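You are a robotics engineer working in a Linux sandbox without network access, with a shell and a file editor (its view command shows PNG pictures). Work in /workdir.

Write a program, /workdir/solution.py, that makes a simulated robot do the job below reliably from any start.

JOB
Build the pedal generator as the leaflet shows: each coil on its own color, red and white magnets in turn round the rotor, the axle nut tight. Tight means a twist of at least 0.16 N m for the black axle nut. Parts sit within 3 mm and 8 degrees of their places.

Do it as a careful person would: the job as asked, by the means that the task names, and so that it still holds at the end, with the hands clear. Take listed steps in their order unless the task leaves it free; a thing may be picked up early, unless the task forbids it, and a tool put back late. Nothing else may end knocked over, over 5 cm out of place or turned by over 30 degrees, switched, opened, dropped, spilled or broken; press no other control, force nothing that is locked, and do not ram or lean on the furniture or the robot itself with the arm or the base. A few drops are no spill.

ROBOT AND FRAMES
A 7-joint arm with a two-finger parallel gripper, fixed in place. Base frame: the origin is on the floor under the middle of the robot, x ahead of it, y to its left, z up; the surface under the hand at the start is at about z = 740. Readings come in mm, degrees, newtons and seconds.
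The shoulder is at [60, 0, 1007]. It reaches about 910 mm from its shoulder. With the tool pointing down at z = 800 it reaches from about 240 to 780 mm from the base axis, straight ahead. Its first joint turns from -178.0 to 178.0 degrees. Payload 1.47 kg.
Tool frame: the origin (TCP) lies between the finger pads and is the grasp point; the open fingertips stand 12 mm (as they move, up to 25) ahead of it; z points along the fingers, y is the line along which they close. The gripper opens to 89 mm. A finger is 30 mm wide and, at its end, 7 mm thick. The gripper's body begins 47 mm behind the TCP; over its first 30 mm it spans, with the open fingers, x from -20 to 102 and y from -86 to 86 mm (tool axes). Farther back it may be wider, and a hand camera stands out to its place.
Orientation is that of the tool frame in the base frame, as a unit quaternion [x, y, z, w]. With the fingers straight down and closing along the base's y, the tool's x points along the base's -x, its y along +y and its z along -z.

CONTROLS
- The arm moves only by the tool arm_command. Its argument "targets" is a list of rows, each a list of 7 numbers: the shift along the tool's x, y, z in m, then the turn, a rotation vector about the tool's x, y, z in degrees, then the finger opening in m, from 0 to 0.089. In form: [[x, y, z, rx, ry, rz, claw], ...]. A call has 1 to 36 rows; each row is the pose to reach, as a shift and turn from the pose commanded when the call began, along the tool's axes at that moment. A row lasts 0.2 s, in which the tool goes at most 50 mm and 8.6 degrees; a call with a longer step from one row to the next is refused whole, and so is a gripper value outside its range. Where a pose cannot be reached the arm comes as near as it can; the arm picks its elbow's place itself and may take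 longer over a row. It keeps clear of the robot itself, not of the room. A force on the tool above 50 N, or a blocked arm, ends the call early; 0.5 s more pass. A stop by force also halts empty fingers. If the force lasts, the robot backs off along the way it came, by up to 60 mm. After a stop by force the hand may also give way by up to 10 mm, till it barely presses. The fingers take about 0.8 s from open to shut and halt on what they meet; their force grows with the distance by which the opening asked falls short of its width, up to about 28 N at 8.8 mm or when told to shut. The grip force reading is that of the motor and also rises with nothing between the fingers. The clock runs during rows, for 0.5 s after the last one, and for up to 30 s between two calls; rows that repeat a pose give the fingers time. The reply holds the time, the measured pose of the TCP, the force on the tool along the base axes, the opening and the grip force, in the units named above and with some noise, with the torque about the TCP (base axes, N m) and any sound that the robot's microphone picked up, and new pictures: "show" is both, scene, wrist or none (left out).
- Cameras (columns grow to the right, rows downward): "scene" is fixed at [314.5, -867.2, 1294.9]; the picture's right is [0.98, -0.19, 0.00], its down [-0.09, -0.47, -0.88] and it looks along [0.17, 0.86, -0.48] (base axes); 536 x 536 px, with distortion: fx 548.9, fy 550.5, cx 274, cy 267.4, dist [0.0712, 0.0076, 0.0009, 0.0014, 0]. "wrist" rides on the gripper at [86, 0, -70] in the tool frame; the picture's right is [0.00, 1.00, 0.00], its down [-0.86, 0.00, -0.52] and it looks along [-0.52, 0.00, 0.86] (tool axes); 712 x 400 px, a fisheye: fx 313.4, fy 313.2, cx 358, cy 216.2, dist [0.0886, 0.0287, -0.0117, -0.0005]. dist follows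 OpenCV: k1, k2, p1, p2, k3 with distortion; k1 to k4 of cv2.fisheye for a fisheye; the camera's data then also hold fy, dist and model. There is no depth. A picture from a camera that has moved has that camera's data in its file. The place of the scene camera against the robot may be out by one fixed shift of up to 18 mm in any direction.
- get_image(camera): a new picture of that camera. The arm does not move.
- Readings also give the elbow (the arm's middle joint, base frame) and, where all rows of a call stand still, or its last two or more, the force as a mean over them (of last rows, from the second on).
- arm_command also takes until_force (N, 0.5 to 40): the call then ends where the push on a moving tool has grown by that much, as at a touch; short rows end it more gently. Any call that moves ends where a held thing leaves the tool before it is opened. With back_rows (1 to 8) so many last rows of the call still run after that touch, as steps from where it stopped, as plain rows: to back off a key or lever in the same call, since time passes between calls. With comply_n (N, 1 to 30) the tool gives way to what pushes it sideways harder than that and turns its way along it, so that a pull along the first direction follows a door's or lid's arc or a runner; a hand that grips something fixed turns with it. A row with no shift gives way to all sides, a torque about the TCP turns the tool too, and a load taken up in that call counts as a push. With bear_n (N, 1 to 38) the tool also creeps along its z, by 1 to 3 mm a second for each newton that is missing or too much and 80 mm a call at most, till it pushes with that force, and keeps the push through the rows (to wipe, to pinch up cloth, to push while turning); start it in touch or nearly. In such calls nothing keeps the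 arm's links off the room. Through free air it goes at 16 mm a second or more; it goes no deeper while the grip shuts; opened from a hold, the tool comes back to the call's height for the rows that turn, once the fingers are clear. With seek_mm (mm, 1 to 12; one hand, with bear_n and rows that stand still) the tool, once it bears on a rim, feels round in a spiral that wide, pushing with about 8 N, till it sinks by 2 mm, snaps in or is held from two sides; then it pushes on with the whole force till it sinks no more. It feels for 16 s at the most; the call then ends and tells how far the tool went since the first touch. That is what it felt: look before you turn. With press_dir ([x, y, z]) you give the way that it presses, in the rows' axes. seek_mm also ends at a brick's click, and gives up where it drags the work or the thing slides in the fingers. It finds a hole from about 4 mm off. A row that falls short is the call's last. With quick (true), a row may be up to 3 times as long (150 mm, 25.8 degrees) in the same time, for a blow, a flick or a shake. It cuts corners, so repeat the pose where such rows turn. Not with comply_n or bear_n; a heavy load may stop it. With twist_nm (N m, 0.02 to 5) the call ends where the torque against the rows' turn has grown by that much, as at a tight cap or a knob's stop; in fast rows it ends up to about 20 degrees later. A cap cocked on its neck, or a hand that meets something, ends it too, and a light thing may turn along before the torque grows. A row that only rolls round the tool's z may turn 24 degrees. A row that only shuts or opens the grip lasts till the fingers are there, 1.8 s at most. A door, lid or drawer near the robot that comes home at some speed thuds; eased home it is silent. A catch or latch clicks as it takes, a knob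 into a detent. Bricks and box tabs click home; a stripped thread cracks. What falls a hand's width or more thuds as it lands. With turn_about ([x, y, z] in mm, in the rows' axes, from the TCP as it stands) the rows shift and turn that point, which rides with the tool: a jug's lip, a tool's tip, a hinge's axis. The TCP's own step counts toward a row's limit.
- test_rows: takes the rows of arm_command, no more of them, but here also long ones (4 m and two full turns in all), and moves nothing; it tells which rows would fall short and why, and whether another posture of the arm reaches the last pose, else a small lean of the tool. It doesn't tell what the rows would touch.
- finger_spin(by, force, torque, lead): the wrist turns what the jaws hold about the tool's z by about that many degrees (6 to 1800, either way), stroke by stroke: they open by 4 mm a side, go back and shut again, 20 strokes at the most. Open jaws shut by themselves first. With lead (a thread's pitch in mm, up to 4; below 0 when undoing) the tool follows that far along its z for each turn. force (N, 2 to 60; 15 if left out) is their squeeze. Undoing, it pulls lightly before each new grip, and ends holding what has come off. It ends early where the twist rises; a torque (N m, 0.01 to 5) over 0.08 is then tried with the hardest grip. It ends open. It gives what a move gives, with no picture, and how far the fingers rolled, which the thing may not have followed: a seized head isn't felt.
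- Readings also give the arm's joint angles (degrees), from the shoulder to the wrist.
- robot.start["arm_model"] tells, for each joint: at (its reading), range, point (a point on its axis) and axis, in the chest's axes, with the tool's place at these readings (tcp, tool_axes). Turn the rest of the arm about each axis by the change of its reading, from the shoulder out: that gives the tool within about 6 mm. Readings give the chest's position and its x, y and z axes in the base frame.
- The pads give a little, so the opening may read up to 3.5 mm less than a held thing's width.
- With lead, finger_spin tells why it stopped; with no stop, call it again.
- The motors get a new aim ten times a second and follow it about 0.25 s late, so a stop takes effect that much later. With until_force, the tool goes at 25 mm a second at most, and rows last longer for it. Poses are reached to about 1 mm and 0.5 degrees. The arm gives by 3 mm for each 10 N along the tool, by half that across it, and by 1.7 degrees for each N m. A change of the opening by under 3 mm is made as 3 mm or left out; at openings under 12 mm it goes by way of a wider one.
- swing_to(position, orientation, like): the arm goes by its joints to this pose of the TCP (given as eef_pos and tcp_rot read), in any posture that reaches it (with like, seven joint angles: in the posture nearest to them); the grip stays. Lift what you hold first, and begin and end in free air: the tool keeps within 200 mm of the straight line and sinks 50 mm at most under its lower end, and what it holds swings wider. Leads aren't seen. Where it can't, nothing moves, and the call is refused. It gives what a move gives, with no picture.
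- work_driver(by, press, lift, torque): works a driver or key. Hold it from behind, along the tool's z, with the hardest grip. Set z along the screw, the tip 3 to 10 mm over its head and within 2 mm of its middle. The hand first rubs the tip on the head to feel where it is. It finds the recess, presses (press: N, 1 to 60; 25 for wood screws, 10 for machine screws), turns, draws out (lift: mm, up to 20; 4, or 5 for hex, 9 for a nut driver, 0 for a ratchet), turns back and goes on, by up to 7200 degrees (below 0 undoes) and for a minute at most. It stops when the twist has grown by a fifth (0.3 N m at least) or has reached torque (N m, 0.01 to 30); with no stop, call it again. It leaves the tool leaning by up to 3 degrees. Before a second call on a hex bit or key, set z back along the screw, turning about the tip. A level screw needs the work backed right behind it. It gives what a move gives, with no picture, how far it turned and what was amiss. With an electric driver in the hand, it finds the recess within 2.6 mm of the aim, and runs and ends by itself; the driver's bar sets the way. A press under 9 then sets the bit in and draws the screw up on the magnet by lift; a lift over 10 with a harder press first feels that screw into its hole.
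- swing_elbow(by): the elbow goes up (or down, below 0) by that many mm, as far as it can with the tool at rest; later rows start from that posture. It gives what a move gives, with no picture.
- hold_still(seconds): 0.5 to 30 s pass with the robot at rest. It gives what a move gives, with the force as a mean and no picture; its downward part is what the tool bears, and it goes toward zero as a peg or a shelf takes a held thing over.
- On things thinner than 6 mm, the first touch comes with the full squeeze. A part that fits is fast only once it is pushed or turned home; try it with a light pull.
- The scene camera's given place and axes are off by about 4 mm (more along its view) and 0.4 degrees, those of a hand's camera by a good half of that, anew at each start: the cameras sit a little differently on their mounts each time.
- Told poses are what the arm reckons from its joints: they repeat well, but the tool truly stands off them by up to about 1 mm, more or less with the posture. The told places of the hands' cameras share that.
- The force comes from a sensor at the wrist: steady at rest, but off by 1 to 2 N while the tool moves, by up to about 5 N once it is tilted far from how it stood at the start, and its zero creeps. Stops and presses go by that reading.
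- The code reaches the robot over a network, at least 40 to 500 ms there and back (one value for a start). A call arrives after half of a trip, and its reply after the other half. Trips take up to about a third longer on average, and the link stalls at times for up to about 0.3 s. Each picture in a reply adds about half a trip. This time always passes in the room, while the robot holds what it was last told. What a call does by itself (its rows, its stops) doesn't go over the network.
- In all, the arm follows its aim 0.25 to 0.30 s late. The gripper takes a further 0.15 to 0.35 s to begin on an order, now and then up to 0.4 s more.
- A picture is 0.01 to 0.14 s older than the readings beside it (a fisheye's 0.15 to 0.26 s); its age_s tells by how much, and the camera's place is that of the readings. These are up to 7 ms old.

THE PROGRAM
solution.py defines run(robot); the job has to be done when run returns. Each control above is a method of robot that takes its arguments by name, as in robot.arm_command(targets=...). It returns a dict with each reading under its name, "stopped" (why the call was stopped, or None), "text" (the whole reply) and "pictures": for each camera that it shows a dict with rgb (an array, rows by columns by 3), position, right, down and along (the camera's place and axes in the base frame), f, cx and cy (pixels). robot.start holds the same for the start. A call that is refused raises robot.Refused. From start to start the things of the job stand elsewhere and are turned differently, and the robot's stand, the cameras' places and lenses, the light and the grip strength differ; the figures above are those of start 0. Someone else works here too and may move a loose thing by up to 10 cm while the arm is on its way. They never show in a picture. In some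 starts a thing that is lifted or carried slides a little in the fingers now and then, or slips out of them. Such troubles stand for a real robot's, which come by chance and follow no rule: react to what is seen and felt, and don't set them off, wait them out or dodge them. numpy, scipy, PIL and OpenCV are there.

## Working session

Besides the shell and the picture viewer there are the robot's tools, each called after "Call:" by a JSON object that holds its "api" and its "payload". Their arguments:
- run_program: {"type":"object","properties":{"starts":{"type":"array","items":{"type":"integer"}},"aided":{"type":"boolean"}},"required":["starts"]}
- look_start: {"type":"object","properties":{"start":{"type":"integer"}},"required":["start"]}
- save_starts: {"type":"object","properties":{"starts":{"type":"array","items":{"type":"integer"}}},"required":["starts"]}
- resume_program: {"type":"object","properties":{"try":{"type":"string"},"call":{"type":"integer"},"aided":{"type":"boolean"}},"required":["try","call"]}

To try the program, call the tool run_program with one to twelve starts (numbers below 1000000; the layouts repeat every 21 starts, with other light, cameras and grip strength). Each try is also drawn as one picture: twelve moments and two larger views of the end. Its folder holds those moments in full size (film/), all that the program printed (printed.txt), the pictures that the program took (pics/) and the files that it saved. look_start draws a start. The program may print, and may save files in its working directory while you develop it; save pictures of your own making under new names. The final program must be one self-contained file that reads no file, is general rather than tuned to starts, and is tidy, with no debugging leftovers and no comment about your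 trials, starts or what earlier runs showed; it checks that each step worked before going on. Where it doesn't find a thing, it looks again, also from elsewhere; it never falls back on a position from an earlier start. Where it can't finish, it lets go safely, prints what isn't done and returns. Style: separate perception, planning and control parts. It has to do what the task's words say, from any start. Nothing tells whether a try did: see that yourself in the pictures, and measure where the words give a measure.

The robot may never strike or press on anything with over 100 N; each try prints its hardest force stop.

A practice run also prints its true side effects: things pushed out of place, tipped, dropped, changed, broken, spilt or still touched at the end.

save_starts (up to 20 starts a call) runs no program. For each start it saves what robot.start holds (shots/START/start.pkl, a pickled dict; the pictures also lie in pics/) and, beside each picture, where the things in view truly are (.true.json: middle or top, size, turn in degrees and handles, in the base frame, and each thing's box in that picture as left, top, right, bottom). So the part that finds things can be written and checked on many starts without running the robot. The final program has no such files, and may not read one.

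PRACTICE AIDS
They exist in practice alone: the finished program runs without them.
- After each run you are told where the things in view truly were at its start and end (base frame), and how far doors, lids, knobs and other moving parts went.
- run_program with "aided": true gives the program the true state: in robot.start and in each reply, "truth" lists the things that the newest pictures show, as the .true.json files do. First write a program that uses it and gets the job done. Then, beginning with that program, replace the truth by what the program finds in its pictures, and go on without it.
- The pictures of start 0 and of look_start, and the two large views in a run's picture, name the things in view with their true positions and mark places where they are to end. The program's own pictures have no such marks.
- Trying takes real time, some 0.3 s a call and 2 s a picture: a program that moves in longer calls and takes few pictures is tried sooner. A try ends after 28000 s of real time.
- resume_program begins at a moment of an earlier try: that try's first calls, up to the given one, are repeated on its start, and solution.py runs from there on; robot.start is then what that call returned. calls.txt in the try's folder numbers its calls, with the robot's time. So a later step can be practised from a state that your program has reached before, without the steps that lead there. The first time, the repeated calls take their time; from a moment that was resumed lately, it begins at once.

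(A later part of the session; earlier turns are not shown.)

```bash
cd /workdir/dev; cat mk.sh; cat geo.py shp.py cat.py
```

```text
#!/bin/bash
cd /workdir/dev; for f in geo shp cat vw see arm plan ctl job hook $1; do cat $f.py; echo; echo; done > ../solution.py; python3 -c "exec(open('/workdir/solution.py').read())"
from contextlib import suppress
from dataclasses import dataclass, replace
from functools import cache, cached_property
from itertools import product

import cv2
import numpy as np
from scipy.linalg import block_diag
from scipy.optimize import least_squares
from scipy.spatial import ConvexHull
from scipy.spatial.transform import Rotation

UP = np.array([0.0, 0.0, 1.0])


def frame(origin=(0, 0, 0), axes=None):
    """A rigid pose as a 4 x 4 matrix."""
    pose = np.eye(4)
    pose[:3, 3] = origin
    if axes is not None:
        pose[:3, :3] = axes
    return pose


def turn(axis, degrees):
    """A pure rotation about 'x', 'y', 'z' or a unit vector."""
    axis = np.eye(3)["xyz".index(axis)] if isinstance(axis, str) else np.asarray(axis)
    return frame(axes=cv2.Rodrigues(axis * np.radians(degrees))[0])


def shift(x=0.0, y=0.0, z=0.0):
    return frame((x, y, z))


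def invert(pose):
    return frame(-pose[:3, :3].T @ pose[:3, 3], pose[:3, :3].T)


def carry(pose, points):
    return np.asarray(points) @ pose[:3, :3].T + pose[:3, 3]


def unit(v):
    return v / (np.linalg.norm(v, axis=-1, keepdims=True) + 1e-12)


def nudge(pose, step):
    """The pose shifted by step[:3] and turned about its own origin by step[3:] (radians)."""
    return frame(pose[:3, 3] + step[:3], cv2.Rodrigues(np.asarray(step[3:], float))[0] @ pose[:3, :3])


def difference(pose, other):
    """The step that nudges `other` onto `pose`."""
    return np.r_[pose[:3, 3] - other[:3, 3], Rotation.from_matrix(pose[:3, :3] @ other[:3, :3].T).as_rotvec()]


def angle_between(a, b):
    return np.degrees(np.arccos(np.clip(unit(a) @ unit(b), -1, 1)))


def azimuth(v):
    return np.degrees(np.arctan2(v[1], v[0]))


def wrap(degrees, period=360):
    return (degrees + period / 2) % period - period / 2


def spun_towards(pose, other, symmetry=0):
    """The pose, turned about its z as near to the other as steps of 1/symmetry of a turn allow (0: any turn)."""
    twist = azimuth((invert(pose) @ other)[:, 0])
    return pose @ turn("z", twist - wrap(twist, 360 / symmetry) if symmetry else twist)


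class Solid:
    """A box, or a cylinder along its z, given by its pose and half sizes."""

    def __init__(self, pose, half, round_=False):
        self.pose, self.half, self.round = pose, np.asarray(half, float), round_

    def moved(self, pose):
        return Solid(pose @ self.pose, self.half, self.round)

    def local(self, points):
        return (points - self.pose[:3, 3]) @ self.pose[:3, :3]

    def corners(self):
        return carry(self.pose, (np.array(list(np.ndindex(2, 2, 2))) * 2 - 1) * self.half)

    def surface(self, spacing):
        """Points spread over its faces."""
        counts = np.int32(np.ceil(2 * self.half / spacing)) + 1
        grid = np.stack(np.meshgrid(*[np.linspace(-1, 1, count) for count in counts]), -1).reshape(-1, 3)
        grid = grid[np.abs(grid).max(1) > 0.999]
        if self.round:
            grid[:, :2] = unit(grid[:, :2]) * np.abs(grid[:, :2]).max(1, keepdims=True)
        return carry(self.pose, grid * self.half)

    def distance(self, points):
        q = np.abs(self.local(points))
        if self.round:
            q = np.stack([np.hypot(q[..., 0], q[..., 1]), q[..., 2]], -1) - self.half[1:]
        else:
            q = q - self.half
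        return np.linalg.norm(np.maximum(q, 0), axis=-1) + np.minimum(q.max(-1), 0)

    def hides(self, points, eye, margin):
        """Which of the points this solid, grown by the margin, hides from the eye."""
        start = self.local(points)
        way = self.local(eye) - start + 1e-9
        half = np.maximum(self.half + margin, 0.01)
        a, b = (-half - start) / way, (half - start) / way
        enter, leave = np.minimum(a, b).max(-1), np.maximum(a, b).min(-1)
        if self.round:
            square = (way[..., :2] ** 2).sum(-1)
            middle = -(start[..., :2] * way[..., :2]).sum(-1) / square
            root = np.sqrt(np.maximum(middle ** 2 - ((start[..., :2] ** 2).sum(-1) - half[0] ** 2) / square, 0))
            enter, leave = np.maximum(enter, middle - root), np.minimum(leave, middle + root)
        return np.maximum(enter, 0) < np.minimum(leave, 1)


def box(low, high):
    low, high = np.array(low, float), np.array(high, float)
    return Solid(frame((low + high) / 2), np.abs(high - low) / 2)


def cylinder(radius, z0, z1, x=0.0, y=0.0):
    return Solid(shift(x, y, (z0 + z1) / 2), (radius, radius, abs(z1 - z0) / 2), True)


def regular_polygon(corners, radius, phase=0.0):
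    angles = np.radians(phase) + np.arange(corners) * 2 * np.pi / corners
    return radius * np.stack([np.cos(angles), np.sin(angles)], 1)


def hexagon(across_flats):
    """A hexagon with corners on the x axis and flats facing along y."""
    return regular_polygon(6, across_flats / np.sqrt(3))


def rectangle(length, width, x=0.0, bearing=0.0):
    corners = np.array([[1, 1], [-1, 1], [-1, -1], [1, -1]]) * (length / 2, width / 2) + (x, 0)
    return corners @ turn("z", bearing)[:2, :2].T
class Shape:
    """A thing's solids, and its edges as samples: point, tangent and the normals of the two faces that meet there."""

    def __init__(self, spacing=2.5):
        self.spacing, self.solids = spacing, []
        self.edges, self.smooth = np.zeros((0, 4, 3)), np.zeros(0, bool)

    def add_edges(self, *columns, smooth=False):
        edges = np.stack(np.broadcast_arrays(*columns), 1)
        self.edges, self.smooth = np.vstack([self.edges, edges]), np.r_[self.smooth, [smooth] * len(edges)]

    def circle(self, radius, z, face=UP, rim=False, at=(0, 0)):
        """A circle on a flat face, or (rim) between that face and a barrel."""
        count = int(np.clip(2 * np.pi * radius / self.spacing, 16, 72))
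        out = np.c_[regular_polygon(count, 1), np.zeros(count)]
        self.add_edges(out * radius + (*at, z), np.cross(UP, out), face, out if rim else face)

    def line(self, start, end, face, other, smooth=False):
        count = max(3, int(np.linalg.norm(end - start) / self.spacing))
        along = np.linspace(0, 1, count + 2)[1:-1, None]
        self.add_edges(start + along * (end - start), unit(end - start), face, other, smooth=smooth)

    def outline(self, corners, z, face=UP, rim=False):
        corners = np.c_[corners, np.full(len(corners), z)]
        for start, end in zip(corners, np.roll(corners, -1, 0)):
            self.line(start, end, face, unit(np.cross(end - start, UP)) if rim else face)

    def walls(self, corners, z0, z1, smooth=False):
        flat = np.c_[corners, np.zeros(len(corners))]
        sides = unit(np.cross(np.roll(flat, -1, 0) - flat, UP))
        for corner, side, other in zip(flat, sides, np.roll(sides, 1, 0)):
            self.line(corner + z0 * UP, corner + z1 * UP, side, other, smooth)

    def barrel(self, radius, z0, z1, foot=True):
        self.solids.append(cylinder(radius, z0, z1))
        self.circle(radius, z1, UP, True)
        if foot:
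            self.circle(radius, z0, -UP, True)
        if z1 - z0 > 5:
            self.walls(regular_polygon(40, radius), z0, z1, smooth=True)

    def include(self, other, pose):
        """Adds another shape at this pose."""
        edges = other.edges @ pose[:3, :3].T
        edges[:, 0] += pose[:3, 3]
        self.edges, self.smooth = np.vstack([self.edges, edges]), np.r_[self.smooth, other.smooth]
        self.solids += [solid.moved(pose) for solid in other.solids]

    def facing(self, eyes):
        """Which edge samples are turned to each eye (in the shape's frame); smooth walls count where they graze."""
        sight = unit(eyes[..., None, :] - self.edges[:, 0])
        one, other = (sight * self.edges[:, 2]).sum(-1), (sight * self.edges[:, 3]).sum(-1)
        grazed = (one * other < 0) & (np.abs(sight[..., 2]) < 0.95)
        return np.where(self.smooth, grazed, np.maximum(one, other) > 0.17)

    def visible(self, eye):
        points, tangents = self.edges[self.facing(eye), :2].transpose(1, 0, 2)
        if len(self.solids) > 1:
            seen = ~np.any([solid.hides(points, eye, -0.5) for solid in self.solids], 0)
            points, tangents = points[seen], tangents[seen]
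        return points, tangents
TABLE, BOARD, PLATE = 740.0, 748.0, 753.5
POSTS = regular_polygon(6, 46.0)
POST_HEIGHT, AXLE_TOP = 18.8, 107.6
ROTOR_DISC, HUB_TOP, POCKET_RADIUS, POCKET_FLOOR, POCKET_DEPTH = 11.2, 51.4, 46.0, 3.0, 6.5


@dataclass(eq=False)
class Kind:
    """A kind of thing. Its frame is at the middle of its underside."""
    name: str
    colour: str
    count: int
    radius: float
    height: float
    shape: Shape
    width: float            # between the fingers
    bite: float             # how far below its top the fingertips go
    symmetry: int = 0       # how many turns about its axis look alike; 0 for a round thing
    reversible: bool = False
    tilts: tuple = tuple(range(0, 91, 15))     # the tilts at which it is looked for
    skirt: float = 0.0      # the height of a wide foot below where it is gripped

    @property
    def small(self):
        return self.radius < 20

    def inwards(self, points):
        """Edge points drawn in a little, to where the thing's own colour shows."""
        middle = np.array([0, 0, self.height / 2 if self.small else points[:, 2].min()])
        return middle + (points - middle) * (0.75 if self.small else 0.88)


def ring_kind(name, colour, count, radius, height, hole, bite):
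    shape = Shape()
    shape.barrel(radius, 0, height)
    shape.circle(hole, height, UP)
    shape.circle(hole, 0, -UP)
    tilts = tuple(range(0, 91 if height > radius else 46, 15))
    return Kind(name, colour, count, radius, height, shape, 2 * radius, bite, 0, True, tilts)


def magnet_kind(colour):
    shape, corners = Shape(), rectangle(21.6, 13.6)
    shape.outline(corners, 17, UP, True)
    shape.outline(corners, 0, -UP, True)
    shape.walls(corners, 0, 17)
    shape.solids = [box((-11, -7, 0), (11, 7, 17))]
    return Kind(colour + " magnet", colour, 4, 11, 17, shape, 14, 7.3, 2)


def nut_kind():
    shape = Shape()
    shape.barrel(14.6, 4.4, 14.9)
    shape.circle(4.1, 14.9)
    shape.solids.append(cylinder(8, 0, 4.4))
    shape.circle(8, 0, -UP)
    return Kind("nut", "black", 1, 14.6, 14.9, shape, 29.3, 10, tilts=(0, 15, 30, 45))


def stator_kind():
    shape, top = Shape(4), PLATE - TABLE
    shape.outline(rectangle(145.4, 145.4), top)
    shape.solids = [box((-75, -75, 0), (75, 75, top)), cylinder(6, 0, AXLE_TOP)]
    for post in POSTS:
        shape.circle(19.6, top, at=post)
        shape.solids.append(cylinder(5, 0, top + POST_HEIGHT, *post))
    return Kind("stator", "plate", 1, 75, top, shape, 0, 0, 2, tilts=(0,))


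def hub_shape():
    shape = Shape()
    shape.outline(hexagon(32.3), HUB_TOP, UP, True)
    shape.walls(hexagon(32.3), ROTOR_DISC, HUB_TOP)
    shape.circle(6, HUB_TOP)
    shape.solids.append(cylinder(17, 0, HUB_TOP))
    return shape


def rotor_kind():
    shape = Shape()
    shape.barrel(61.75, 0, ROTOR_DISC)
    shape.include(HUB, np.eye(4))
    for bearing in range(0, 360, 45):
        shape.outline(rectangle(22.7, 14.7, POCKET_RADIUS, bearing), ROTOR_DISC)
    return Kind("rotor", "steel", 1, 62, HUB_TOP, shape, 32.3, 30, 2, tilts=(0, 7), skirt=ROTOR_DISC)


def cover_kind():
    shape = Shape()
    shape.barrel(58.3, 0, 2, foot=False)
    shape.barrel(24.4, 2, 15, foot=False)
    shape.outline(hexagon(32.8), 15)
    return Kind("cover", "steel", 1, 58.3, 15, shape, 48.8, 11, 6, tilts=(0, 7), skirt=2)


def pulley_kind():
    shape = Shape()
    shape.barrel(26.8, 0, 16)
    shape.outline(hexagon(32.6), 16, UP)
    shape.outline(hexagon(32.6), 0, -UP)
    return Kind("pulley", "teal", 1, 27, 16, shape, 53.6, 12, 6, True, (0, 10, 20))


HUB = hub_shape()
STATOR, ROTOR, COVER, PULLEY = stator_kind(), rotor_kind(), cover_kind(), pulley_kind()
COILS = {colour: ring_kind(colour + " coil", colour, 2, 15, 20, 5.5, 14) for colour in ("blue", "green", "yellow")}
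RED_MAGNET, WHITE_MAGNET = magnet_kind("red"), magnet_kind("white")
SLEEVE = ring_kind("sleeve", "brass", 1, 11, 21.7, 6.2, 10)
BEARING = ring_kind("bearing", "steel", 1, 12.6, 9, 6.3, 7)
NUT = nut_kind()
MAGNETS = RED_MAGNET, WHITE_MAGNET
LOOSE_KINDS = ROTOR, COVER, PULLEY, *COILS.values(), RED_MAGNET, NUT, SLEEVE, WHITE_MAGNET, BEARING


@dataclass(eq=False)
class Part:
    kind: Kind
    pose: np.ndarray
    since: int = 0          # the first view that shows it where it is now
    base: "Part" = None     # the stator or the rotor, once it is fitted to it

    @property
    def centre(self):
        return carry(self.pose, (0, 0, self.kind.height / 2))

    @property
    def tilt(self):
        return angle_between(self.pose[:3, 2], UP)

    @property
    def flat(self):
        """Whether it rests level, on a face or on its side."""
        rise = np.abs(self.pose[2, :3])
        return rise.max() > 0.9995 or (not self.kind.symmetry and rise[2] < 0.02)

    @property
    def solids(self):
        return [solid.moved(self.pose) for solid in self.kind.shape.solids]
```

```bash
cd /workdir/dev; cat vw.py; cat arm.py ctl.py hook.py r1.py r7.py r8.py r9.py brief.py ed.py lg.py show.py
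```

```text
CAMERA_SEAT = np.array([85.7, 0.0, -70.3])
TABLE_COLOUR = np.array([0.56, 0.61, 0.59])
# Middle and spread of the hue, range of the saturation, and least brightness.
HUES = {"red": (0, 12, 0.5, 2, 0.15), "blue": (222, 16, 0.45, 2, 0.2), "green": (128, 22, 0.4, 2, 0.2),
        "yellow": (50, 9, 0.62, 2, 0.35), "teal": (182, 14, 0.45, 2, 0.15), "brass": (40, 18, 0.58, 2, 0.15),
        "wood": (36, 10, 0.25, 0.58, 0.35)}


def fingertip(opening):
    """How far the fingertips stand ahead of the TCP; the fingers swing on links of 55 mm."""
    return np.sqrt(55.0 ** 2 - (opening / 2 - 9.0) ** 2) - 30.0


def finger_solids(opening):
    tip, inner, solids = fingertip(opening), opening / 2, []
    for side in (-1, 1):
        solids += [box((-15.5, side * inner, tip - 16), (15.5, side * (inner + 7), tip)),
                   box((-15.5, side * inner, tip - 62), (15.5, side * (inner + 13), tip - 15)),
                   box((-16, side * inner, tip - 85), (16, side * (inner + 22), tip - 40)),
                   box((-8, side * inner, tip - 100), (8, side * (inner + 42), tip - 52))]
    return solids


class View:
    """One picture of the wrist camera, with the lens model and the hand that stands in its way."""

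    def __init__(self, picture, tool, opening):
        self.rgb = np.asarray(picture["rgb"])
        self.image = cv2.GaussianBlur(self.rgb.astype(np.float32), (0, 0), 0.7)
        self.focal = np.array([picture["f"], picture["fy"]])
        self.centre = np.array([picture["cx"], picture["cy"]])
        self.lens = np.asarray(picture["dist"], float)
        axes = Rotation.from_matrix(np.array([picture[k] for k in ("right", "down", "along")]).T).as_matrix()
        self.told = frame(carry(tool, CAMERA_SEAT), axes)
        self.told_tool, self.opening = tool, opening
        self.remount(np.eye(4))

    @cached_property
    def colours(self):
        """A mask for each colour of the job, with the table top as the white balance."""
        red, green, blue = self.image.transpose(2, 0, 1)
        table = (np.ptp(self.image, axis=2) < 0.25 * green) & (green > 70) & (green > 0.5125 * (red + blue))
        balance = np.median(self.image[table], 0) if table.mean() > 0.02 else TABLE_COLOUR * 255
        even = np.float32(self.image * (TABLE_COLOUR / balance))
        hue, saturation, value = cv2.cvtColor(even, cv2.COLOR_RGB2HSV).transpose(2, 0, 1)
        masks = {name: (np.abs(wrap(hue - middle)) < spread) & (saturation > low) & (saturation < high) & (value > dim)
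                 for name, (middle, spread, low, high, dim) in HUES.items()}
        pale = even.min(2)
        greenish = even[..., 1] > 0.515 * (even[..., 0] + even[..., 2])
        masks["table"] = greenish & (saturation < 0.2) & (value > 0.3) & (value < 0.75)
        masks["steel"] = ~greenish & (saturation < 0.25) & (value > 0.25)
        masks["white"] = (saturation < 0.2) & (pale > 0.4) & (masks["steel"] | (pale > 0.68))
        masks["paper"] = (saturation < 0.15) & (pale > 0.68)
        masks["black"] = (value < 0.34) & (np.ptp(even, axis=2) < 0.07)
        masks["plate"] = masks["black"] | masks["blue"] | masks["green"] | masks["yellow"]
        masks["generator"] = masks["plate"] | masks["steel"] | masks["teal"]
        return {name: mask.astype(np.uint8) for name, mask in masks.items()}

    @cached_property
    def edge_maps(self):
        """How well an edge is shown at or near each pixel, for each of eight directions of its normal."""
        across, down = (cv2.Sobel(self.image, -1, *order, scale=0.125) for order in ((1, 0), (0, 1)))
        xx, yy, xy = (across * across).sum(2), (down * down).sum(2), (across * down).sum(2)
        slope, direction = np.sqrt(xx + yy), np.arctan2(2 * xy, xx - yy)
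        strength = slope * slope / (slope * slope + 60)
        maps = [strength * np.maximum(np.cos(direction - np.float32(k * np.pi / 4)), 0) for k in range(8)]
        return np.uint8(255 * np.array([cv2.GaussianBlur(one, (0, 0), 0.8) for one in maps]))

    def remount(self, correction):
        """Applies a correction of the camera's seat on the hand."""
        self.pose = self.told @ correction
        self.eye = self.pose[:3, 3]
        self.fingers = [solid.moved(self.told_tool) for solid in finger_solids(self.opening)]
        self.finger_row = self.project(np.vstack([solid.corners() for solid in self.fingers]))[:, 1].min() - 8

    def bend(self, angle):
        a2, k = angle * angle, self.lens
        return angle * (1 + a2 * (k[0] + a2 * (k[1] + a2 * (k[2] + a2 * k[3]))))

    def project(self, points):
        q = (points - self.eye) @ self.pose[:3, :3]
        off = np.hypot(q[..., 0], q[..., 1]) + 1e-9
        angle = np.minimum(np.arctan2(off, q[..., 2]), 1.4)
        return q[..., :2] * (self.bend(angle) / off)[..., None] * self.focal + self.centre

    def rays(self, pixels):
        q = (np.asarray(pixels, float) - self.centre) / self.focal
        bent = np.linalg.norm(q, axis=-1, keepdims=True) + 1e-9
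        table = np.linspace(0, 1.4, 400)
        angle = np.interp(bent, self.bend(table), table)
        return np.concatenate([q / bent * np.sin(angle), np.cos(angle)], -1) @ self.pose[:3, :3].T

    def on_level(self, pixels, z):
        rays = self.rays(pixels)
        return self.eye + rays * (z - self.eye[2]) / np.minimum(rays[..., 2:], -1e-3)

    def shows(self, points, blockers=()):
        pixels = self.project(points)
        seen = np.all((pixels > 3) & (pixels < np.array(self.rgb.shape[1::-1]) - 4), -1)
        seen &= np.linalg.norm((pixels - self.centre) / self.focal, axis=-1) < 1.15
        aside = np.abs((points - self.told_tool[:3, 3]) @ self.told_tool[:3, 1])
        doubtful = seen & (pixels[..., 1] > self.finger_row) & (aside > self.opening / 2 + 2)
        if doubtful.any():
            seen[doubtful] = ~np.any([solid.hides(points[doubtful], self.eye, 1.2) for solid in self.fingers], 0)
        for solid in blockers:
            seen &= ~solid.hides(points, self.eye, 0.8)
        return seen

    def sample(self, image, pixels):
        flat = pixels.reshape(len(pixels), -1, 2).astype(np.float32)
        values = cv2.remap(image, flat, None, cv2.INTER_LINEAR, borderMode=cv2.BORDER_REPLICATE)
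        return values.reshape(pixels.shape[:-1] + image.shape[2:])

    def outline(self, shape, pose, blockers=()):
        """The shape's visible edge samples: their points (shape's frame), pixels and normals in the picture."""
        points, tangents = shape.visible(carry(invert(pose), self.eye))
        seen = self.shows(carry(pose, points), blockers)
        points, tangents = points[seen], tangents[seen]
        pixels = self.project(carry(pose, points))
        along = unit(self.project(carry(pose, points + 0.2 * tangents)) - pixels)
        return points, pixels, along[:, ::-1] * (1, -1)

    def find_edges(self, pixels, normals, reach):
        """For each sample, the offset along its normal to the likeliest edge within reach, and its strength."""
        steps = np.arange(-np.ceil(2 * reach) - 2, np.ceil(2 * reach) + 3) / 2
        grid = pixels[:, None, None] + normals[:, None, None] * steps[:, None, None] \
            + (normals[:, ::-1] * (1, -1))[:, None, None] * np.array([-1.2, 0, 1.2])[:, None]
        profile = self.sample(self.image, grid).mean(2)
        slope = np.linalg.norm(profile[:, 2:] - profile[:, :-2], axis=-1)
        before, here, after = slope[:, :-2], slope[:, 1:-1], slope[:, 2:]
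        strength = here / (here + 10) * ((here >= before) & (here > after))
        best = np.argmax(strength * np.exp(-(steps[2:-2] / reach) ** 2), 1)
        pick = np.arange(len(best)), best
        fine = (after - before)[pick] / np.maximum(4 * (2 * here - before - after)[pick], 1e-3)
        return steps[2:-2][best] + np.clip(fine, -0.25, 0.25), strength[pick]
WIDE = 89.0


def hand_axes(bearing, lean=0.0):
    """Fingers down, the camera on the side of this bearing; a positive lean tips the fingers that way."""
    return turn("z", bearing) @ turn("x", 180) @ turn("y", lean)


class Kinematics:
    """The arm's joints, to tell in advance which poses it reaches and in what posture."""

    def __init__(self, start):
        model, chest = start["arm_model"], np.array(start["chest position"], float)
        self.rest, self.limits = np.radians(model["at"]), np.radians(model["range"])
        self.points, self.axes = np.array(model["point"]) + chest, unit(np.array(model["axis"], float))
        self.tcp = np.array(model["tcp"]) + chest
        self.tool = Rotation.from_matrix(np.array(model["tool_axes"]).T).as_matrix()
        self.shoulder = self.points[0]

    def forward(self, joints):
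        rotation, offset = np.tile(np.eye(3), (len(joints), 1, 1)), np.zeros((len(joints), 3))
        points, axes = [], []
        for point, axis, angle in zip(self.points, self.axes, (joints - self.rest).T):
            points.append(rotation @ point + offset)
            axes.append(rotation @ axis)
            rotation = rotation @ Rotation.from_rotvec(np.outer(angle, axis)).as_matrix()
            offset = points[-1] - rotation @ point
        return rotation @ self.tcp + offset, rotation @ self.tool, np.stack(points, 1), np.stack(axes, 1)

    def solve(self, poses):
        """Elbow-up postures for the poses: joint angles (degrees), whether each is reached, and the joints' places."""
        poses = np.reshape(poses, (-1, 4, 4))
        goal, goal_axes = poses[:, :3, 3], poses[:, :3, :3]
        wrist = goal - 250 * goal_axes[:, :, 2] - self.shoulder
        joints = np.tile(np.radians([0.0, 10, 0, 90, 0, 80, 0]), (len(poses), 1))
        joints[:, 0] = np.arctan2(wrist[:, 1], wrist[:, 0])
        rest = self.forward(joints)[1].transpose(0, 2, 1) @ goal_axes
        joints[:, 6] = np.arctan2(rest[:, 1, 0] - rest[:, 0, 1], rest[:, 0, 0] + rest[:, 1, 1])
        low, high = (self.limits[:6] + np.radians([8, -8])).T
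        low[3], high[3] = np.radians([30, 162])
        for _ in range(25):
            tcp, tool, points, axes = self.forward(joints)
            error = np.hstack([(goal - tcp) / 300, Rotation.from_matrix(goal_axes @ tool.transpose(0, 2, 1)).as_rotvec()])
            jacobian = np.concatenate([np.cross(axes, tcp[:, None] - points) / 300, axes], 2)
            jacobian[:, 2] = 0
            step = (jacobian @ np.linalg.solve(jacobian.transpose(0, 2, 1) @ jacobian + 1e-3 * np.eye(6), error[..., None]))[..., 0]
            joints += step * np.minimum(1, 0.4 / (np.abs(step).max(1, keepdims=True) + 1e-9))
            joints[:, :6] = np.clip(joints[:, :6], low, high)
        return wrap(np.degrees(joints)), np.linalg.norm(error, axis=1) < 0.003, points


def swing_and_twist(start, end, near=0.0):
    """The turn between two poses as a tilt (rotation vector) and a roll about the tool's z (degrees, nearest to `near`)."""
    axis = np.cross(start[:3, 2], end[:3, 2])
    tilt = unit(axis) * np.radians(angle_between(start[:3, 2], end[:3, 2]))
    rest = (cv2.Rodrigues(tilt)[0] @ start[:3, :3]).T @ end[:3, :3]
    return tilt, near + wrap(azimuth(rest[:, 0]) - near)


def glide(start, end, stride=45.0, roll_near=0.0):
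    """Poses on the straight way from start to end, each within one row's reach of the last."""
    tilt, roll = swing_and_twist(start, end, roll_near)
    way, lean = end[:3, 3] - start[:3, 3], np.degrees(np.linalg.norm(tilt))
    count = int(max(1, np.ceil(np.linalg.norm(way) / stride), np.ceil(lean / 7)))
    room = np.sqrt((8.2 * count) ** 2 - lean ** 2)
    spins = int(np.ceil(max(abs(roll) - room, 0) / 23))
    apart = np.sign(roll) * min(abs(roll), 23 * spins)

    def at(share, rolled):
        return nudge(start, np.r_[way, tilt] * share) @ turn("z", (roll - apart) * share + rolled)

    half = count // 2
    return ([at(k / count, 0) for k in range(1, half + 1)]
            + [at(half / count, apart * k / spins) for k in range(1, spins + 1)]
            + [at(k / count, apart) for k in range(half + 1, count + 1)])


def within_row(start, end):
    step = difference(invert(start) @ end, np.eye(4))
    rolls_only = np.linalg.norm(step[:3]) < 0.01 and np.linalg.norm(step[3:5]) < 1e-4
    return np.linalg.norm(step[:3]) < 49 and np.degrees(np.linalg.norm(step[3:])) < (23.5 if rolls_only else 8.4)
class Trouble(Exception):
    """A step didn't go as planned."""


class Arm:
    """Moves the tool through poses in the base frame, and keeps the last readings."""

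    def __init__(self, robot, scene):
        self.robot, self.scene, self.reading = robot, scene, robot.start
        self.kinematics = Kinematics(robot.start)
        self.claw, self.aim = WIDE, self.pose

    @property
    def pose(self):
        return frame(self.reading["eef_pos"], Rotation.from_quat(self.reading["tcp_rot"]).as_matrix())

    @property
    def opening(self):
        return self.reading["gripper_width"]

    @property
    def wrist_roll(self):
        return self.reading["joint angles"][6]

    def roll_to(self, goal):
        """About how far the tool has to roll on its way to the goal so that the last joint stays within its range."""
        now, then = self.kinematics.solve([self.pose, goal])[0]
        return then[6] - (self.wrist_roll + wrap(now[6] - self.wrist_roll)) - wrap(then[0] - now[0])

    def follow(self, poses, claw=None, look=False, **options):
        """Runs through the poses; gives why the arm stopped early, if it did."""
        self.claw = self.claw if claw is None else float(np.clip(claw, 0, WIDE))
        steps = [self.aim]
        for pose in poses:
            steps += [pose] if within_row(steps[-1], pose) else glide(steps[-1], pose)
        steps = steps[1:] + [steps[-1]] * (2 if look else 0)
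        while steps:
            batch, steps = steps[:36], steps[36:]
            rows = [difference(invert(self.aim) @ pose, np.eye(4)) for pose in batch]
            rows = [[*row[:3] / 1000, *np.degrees(row[3:]), self.claw / 1000] for row in rows]
            self.reading = self.robot.arm_command(targets=np.array(rows).tolist(), show="wrist" if look and not steps else "none", **options)
            self.track(batch[-1], options)
            if self.reading["stopped"]:
                return self.reading["stopped"]
            if steps:
                steps = glide(self.aim, batch[-1])[:-1] + steps if not within_row(self.aim, steps[0]) else steps

    def track(self, goal, options):
        """Keeps up with the pose that the robot takes as commanded, from which the next rows count."""
        if self.reading["stopped"] and "until_force" in options:
            way = unit(goal[:3, 3] - self.aim[:3, 3])
            goal = frame(way * (way @ difference(self.pose, goal)[:3])) @ goal
        miss = difference(self.pose, goal)
        close = np.linalg.norm(miss[:3]) < 2 and np.degrees(np.linalg.norm(miss[3:])) < 0.8 and set(options) <= {"until_force"}
        self.aim = nudge(goal, 0.15 * miss) if close else self.pose

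    def spin(self, pitch, torque):
        """Screws down what is between the fingers for a while; tells whether it has come to a stop."""
        self.reading = self.robot.finger_spin(by=1800, force=15, torque=torque, lead=pitch)
        self.aim, self.claw = self.pose, self.opening
        note("  spin", self.pose[:3, 3], self.reading["text"].split("fingers rolled")[-1].replace("\n", " "))
        return bool(self.reading["stopped"])

    def view(self):
        view = View(self.reading["pictures"]["wrist"], self.pose, self.opening)
        self.scene.add(view)
        return view
# ---- dev harness
import pickle, time, traceback, os
np.set_printoptions(suppress=True, precision=2, linewidth=200)
class Spy:
    def __init__(self, robot): self.r, self.start, self.n, self.t, self.truths = robot, robot.start, 0, 0, {}
    def __getattr__(self, name):
        def call(**k):
            r = getattr(self.r, name)(**k); self.n += 1; self.t = r.get('time_s', getattr(self, 't', 0))
            if r.get('stopped') and r['stopped'][15:45] not in SEEN: SEEN.add(r['stopped'][15:45]); note('STOP:', r['stopped'])
            if r.get('pictures') and r.get('truth'): self.truths[self.n] = r['truth']
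            return r
        return call
SPY = None; SEEN = set()
LOG = []
def note(*a):
    line = ' '.join(map(str, ['%d %.0f' % (getattr(SPY, 'n', 0), getattr(SPY, 't', 0)), *[np.round(x, 2) if isinstance(x, (np.ndarray, list)) and np.asarray(x).dtype.kind == 'f' else x for x in a]]))
    LOG.append(line)
    if os.environ.get('V'): _print(line)
_print = print
def print(*a, **k):
    if SPY is not None: note('!!', *a); _print(LOG[-1][:200])
    else: _print(*a, **k)
KINDS = {k.name: k for k in (STATOR, *LOOSE_KINDS)}
def snap(b):
    sc = b.scene; P = lambda p: p and (p.kind.name, p.pose.copy(), p.since, p.base and p.base.kind.name)
    return dict(n=SPY.n if SPY else 0, stator=P(sc.stator), parts=[P(p) for p in sc.parts], held=P(b.held), grip=b.grip and (b.grip.tool, b.grip.width, b.grip.cost), solids=[[(s.pose, s.half) for s in l] for l in (sc.boards, sc.fixtures)],
                edge=sc.table_edge, corr=sc.correction, nviews=len(sc.views), claw=b.arm.claw)
def restore(b, s, pics):
    sc = b.scene; P = lambda p: p and Part(KINDS[p[0]], *p[1:])
    sc.stator, sc.parts, b.held, b.grip = P(s['stator']), [P(p) for p in s['parts']], P(s['held']), s.get('grip') and Grip(*s['grip'])
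    for p in sc.parts:
        if p.base is True: p.base = 'stator' if p.kind in (*COILS.values(), SLEEVE, ROTOR) else 'rotor'
        p.base = (sc.stator if p.base == 'stator' else sc.of_kind(ROTOR)[0]) if p.base else None
    sc.boards, sc.fixtures = [[Solid(*x) for x in l] for l in s['solids']]; sc.table_edge, sc.correction, b.arm.claw = s['edge'], s['corr'], s['claw']
    sc.views = []
    for p in pics[:s['nviews']]: sc.add(View(*p))
_init = View.__init__
def _keep(self, *a): self.raw = a; _init(self, *a)
View.__init__ = _keep
_fih = Builder.fit_in_hand
HANDS = []
def _fih2(self, view):
    before = self.arm.pose @ invert(self.grip.tool); _fih(self, view); T = self.arm.reading.get('truth'); true = None
    if T and self.held:
        c = self.held.centre; t = min(T, key=lambda t: np.linalg.norm(np.array(t['centre']) - c)); true = (np.array(t['centre']), t.get('tilt'))
        R = self.arm.pose[:3, :3]; note('    truth-before', (true[0] - Part(self.held.kind, before).centre) @ R, 'truth-fit', (true[0] - c) @ R, t['name'], t.get('tilt'), '%.0f' % self.held.tilt)
    if self.held: HANDS.append((len(self.scene.views) - 1, self.held.kind.name, before, self.held.pose.copy(), true))
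Builder.fit_in_hand = _fih2
def dev_run(robot, body, resume=None):
    global SPY
    SPY = Spy(robot); snaps = {}; L = None
    if resume:
        L = pickle.load(open(resume[0], 'rb')); SPY.start = dict(L['start'], **{k: v for k, v in robot.start.items() if k != 'arm_model'})
    b = Builder(SPY)
    if resume: restore(b, L['snaps'][resume[1]], L['pics']); SPY.n = L['snaps'][resume[1]]['n']; b.extra = L['extra']
    def mark(tag): snaps[tag] = snap(b); note('==', tag)
    try: body(b, mark)
    except Exception: print('CRASH'); LOG.append(traceback.format_exc()); _print(traceback.format_exc(limit=-3))
    open('notes.txt', 'w').write('\n'.join(LOG) + '\n')
    pickle.dump(dict(start={k: v for k, v in SPY.start.items() if k != 'pictures'}, snaps=snaps, pics=[v.raw for v in b.scene.views], hands=HANDS, truths=SPY.truths, extra=getattr(b, 'extra', None)), open('log.pkl', 'wb'))
_run = run
def run(robot):
    def body(b, mark):
        try:
            b.survey(); seats = plan_seats(b.scene, b.shoulder); b.extra = [(s.kind.name, s.base.name, s.pose, s.entry, s.drop) for s in seats]
            for k, seat in enumerate(seats):
                mark('%d' % k); note(seat.kind.name); b.fit(seat)
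            mark('20'); print('DONE')
        except Trouble as t:
            print('GAVE UP', t); mark('x')
        b.withdraw()
    dev_run(robot, body)
def run(robot):
    def body(b, mark):
        seats = plan_seats(b.scene, b.shoulder); a = b.arm
        b.fit(seats[19]); mark('20')
        def st(tag):
            r = a.reading; note(tag, r['eef_pos'], r['wrist_force'], r['ft_torque'], r['joint angles'][6], r['gripper_width'], r['stopped']); print('     ', r['text'].split('|')[-1][:300])
        st('on')
        for k in range(2):
            a.follow([a.aim @ turn('z', 80)], bear_n=5); st('roll')
        a.follow([frame(UP * 3) @ a.aim], until_force=4); st('pull')
        a.follow([a.aim], look=True); a.view(); mark('21')
        for k in range(3):
            a.reading = a.robot.finger_spin(by=1800, force=15, torque=0.22, lead=1.25); st('spin'); print(a.reading['text'][:300]); a.aim = a.pose
            mark('s%d' % k)
            if a.reading['stopped']: break
    dev_run(robot, body, ('/workdir/runs/017_start31/log.pkl', '19'))
def run(robot):
    def body(b, mark):
        a = b.arm
        print(robot.start['text'])
        def st(tag):
            r = a.reading; note(tag, r['eef_pos'], r['wrist_force'], r['ft_torque'], r['joint angles'][6], r['gripper_width'], r['stopped'], r.get('sound'))
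        a.follow([a.aim] * 2, 0); st('shut'); print(list(a.reading))
        for k in range(12):
            a.follow([a.aim @ turn('z', 2.0)] * 3); st('roll')
        a.follow([a.aim @ turn('z', -1.0)] * 2); st('back')
        a.follow([a.aim] * 2, 45); st('open')
        a.follow([b.hover(a.aim, 45)[0]], look=True); v = a.view(); b.scene.track(v)
        seat = plan_seats(b.scene, b.shoulder)[19]
        b.scene.seated(NUT, b.scene.stator.pose @ seat.pose, v)
    dev_run(robot, body, ('/workdir/runs/018_start31/log.pkl', 's2'))
def run(robot):
    def body(b, mark):
        b.survey(); mark('0'); sc = b.scene; T = {}
        for l in SPY.truths.values():
            for t in l: T[(t['name'], tuple(t['centre']))] = t
        print(len(sc.parts), 'views', len(sc.views), sc.ring_colours(), len(sc.boards), len(sc.fixtures))
        for t in T.values():
            c = np.array(t['centre']); p = min(sc.parts, key=lambda p: np.linalg.norm(p.centre - c)); tl = min(p.tilt, 180 - p.tilt)
            if not any(w in t['name'] for w in ('stator', 'board', 'leaflet', 'cloth', 'rag')) and (np.abs(p.centre - c).max() > 2.6 or abs(tl - min(t['tilt'], 180 - t['tilt'])) > 6): print(t['name'], c, t['tilt'], p.kind.name, p.centre - c, round(p.tilt))
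    dev_run(robot, body)
import sys,glob,re
import numpy as np
# prints only the unusual lines of a run's notes
for run in sys.argv[1:]:
  for f in sorted(glob.glob(f'/workdir/runs/{run}*/notes.txt')):
    print(f); seat=''; L=open(f).read().split('\n')
    for k,l in enumerate(L):
        w=l.split(None,2); t=w[2] if len(w)>2 else l
        if t.startswith('== '): seat=t[3:]; continue
        v=[np.array(x.split(),float) for x in re.findall(r'\[([-0-9. e]+)\]',t)]; n=[float(x) for x in re.findall(r'(?<![\w.>])-?\d+\.?\d*',re.sub(r'\[.*?\]','',t))]
        bad=True
        try:
            if t.startswith('found'): bad=n[-1]<0.5 or int(w[0])>12
            elif t.startswith('refit'): bad=n[-2]<0.48 or np.abs(v[0]).max()>3.5 or n[-1]<0.8
            elif t.startswith('at pick'): bad=np.abs(v[0]).max()>1.3 or abs(v[1][6])>160
            elif t.startswith('grip'): bad='False' in t
            elif t.startswith('in hand'): bad=np.abs(v[0][:3]).max()>1.4 or np.abs(v[0][3:]).max()>2 or n[0]<0.25
            elif t.startswith('truth-'): bad=(np.abs(v[1]).max()>1.5 or np.abs(v[0]).max()>2) and np.abs(v[1]).max()<15
            elif t.startswith(('stator','rotor')) and v: bad=np.abs(v[0]).max()>2 or n[0]<(0.6 if t[0]=='s' else 0.42) or n[-1]>1
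            elif t.startswith('slide'): bad=n[0]>2.2 or n[2]>0.06
            elif t.startswith('dip'): bad=not 0.5<n[0]<3.2 or 'False' in t
            elif t.startswith('down'): bad=np.abs(v[0][:3]).max()>1.8 or np.abs(v[1]).max()>8
            elif t.startswith('seated'): bad=np.abs(v[0]).max()>1.8 or n[0]<0.42
            elif t.startswith('set down'): bad='False' in t or np.abs(v[0]).max()>2
            elif t.startswith('move None'): bad=np.abs(v[0]).max()>4
            elif t.startswith('STOP'): bad='as much as was asked' not in t
            elif k and '== ' in L[k-1]: bad=False
        except Exception: pass
        if bad and l: print('[%s]'%seat,re.sub(' +',' ',l)[:190])
def sub(f, *pairs):
    s=open('/workdir/dev/'+f).read()
    for a,b in pairs:
        assert s.count(a)==1,(f,a,s.count(a))
        s=s.replace(a,b)
    open('/workdir/dev/'+f,'w').write(s)
def between(f,a,b,new):
    s=open('/workdir/dev/'+f).read(); assert s.count(a)==1,(a,s.count(a)); i=s.index(a); j=s.index(b,i+1) if b else len(s)
    open('/workdir/dev/'+f,'w').write(s[:i]+new+s[j:])
from data import *
def loadlog(run):
    L=pickle.load(open(glob.glob(f'/workdir/runs/{run}*/log.pkl')[0],'rb')); b=Builder(type('R',(),dict(start=L['start']))); last=list(L['snaps'].values())[-1]
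    restore(b,dict(last,nviews=len(L['pics'])),L['pics']); return b,L
def over(v,items,c,w=200,size=600):
    k=size/w; M=np.array([[k,0,size/2-k*c[0]],[0,k,size/2-k*c[1]]]); im=cv2.warpAffine(v.rgb,M,(size,size),flags=cv2.INTER_CUBIC)
    for i,(kind,pose) in enumerate(items):
        for p in v.outline(kind.shape,pose)[1]: cv2.circle(im,tuple(np.round(M@[*p,1]).astype(int)),1,[(255,0,255),(0,255,255),(255,255,0)][i%3],-1)
    return im
import sys; sys.path.insert(0,'/workdir/dev')
from lg import *
# usage: show.py run tag firstview... : views after the snapshot, with the model overlaid
run,tag=sys.argv[1:3]
L=pickle.load(open(glob.glob(f'/workdir/runs/{run}*/log.pkl')[0],'rb')); b=Builder(type('R',(),dict(start=L['start']))); s=L['snaps'][tag]
restore(b,dict(s,nviews=len(L['pics'])),L['pics']); sc=b.scene; n=s['nviews']; print(n,len(sc.views))
ims=[]
for k in map(int,sys.argv[3:]):
    v=sc.views[n+k]; im=v.rgb.copy()
    for base,col in [(sc.stator,(255,0,255))]+[(r,(0,255,255)) for r in sc.of_kind(ROTOR) if r.base]:
        for p in v.outline(sc.assembly(base).shape,base.pose)[1]: cv2.circle(im,tuple(np.round(p).astype(int)),0,col,-1)
    ims.append(im)
ims+=[ims[0]*0]*(len(ims)%2)
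cv2.imwrite('/tmp/a.png',np.vstack([np.hstack(ims[k:k+2]) for k in range(0,len(ims),2)])[...,::-1])
```

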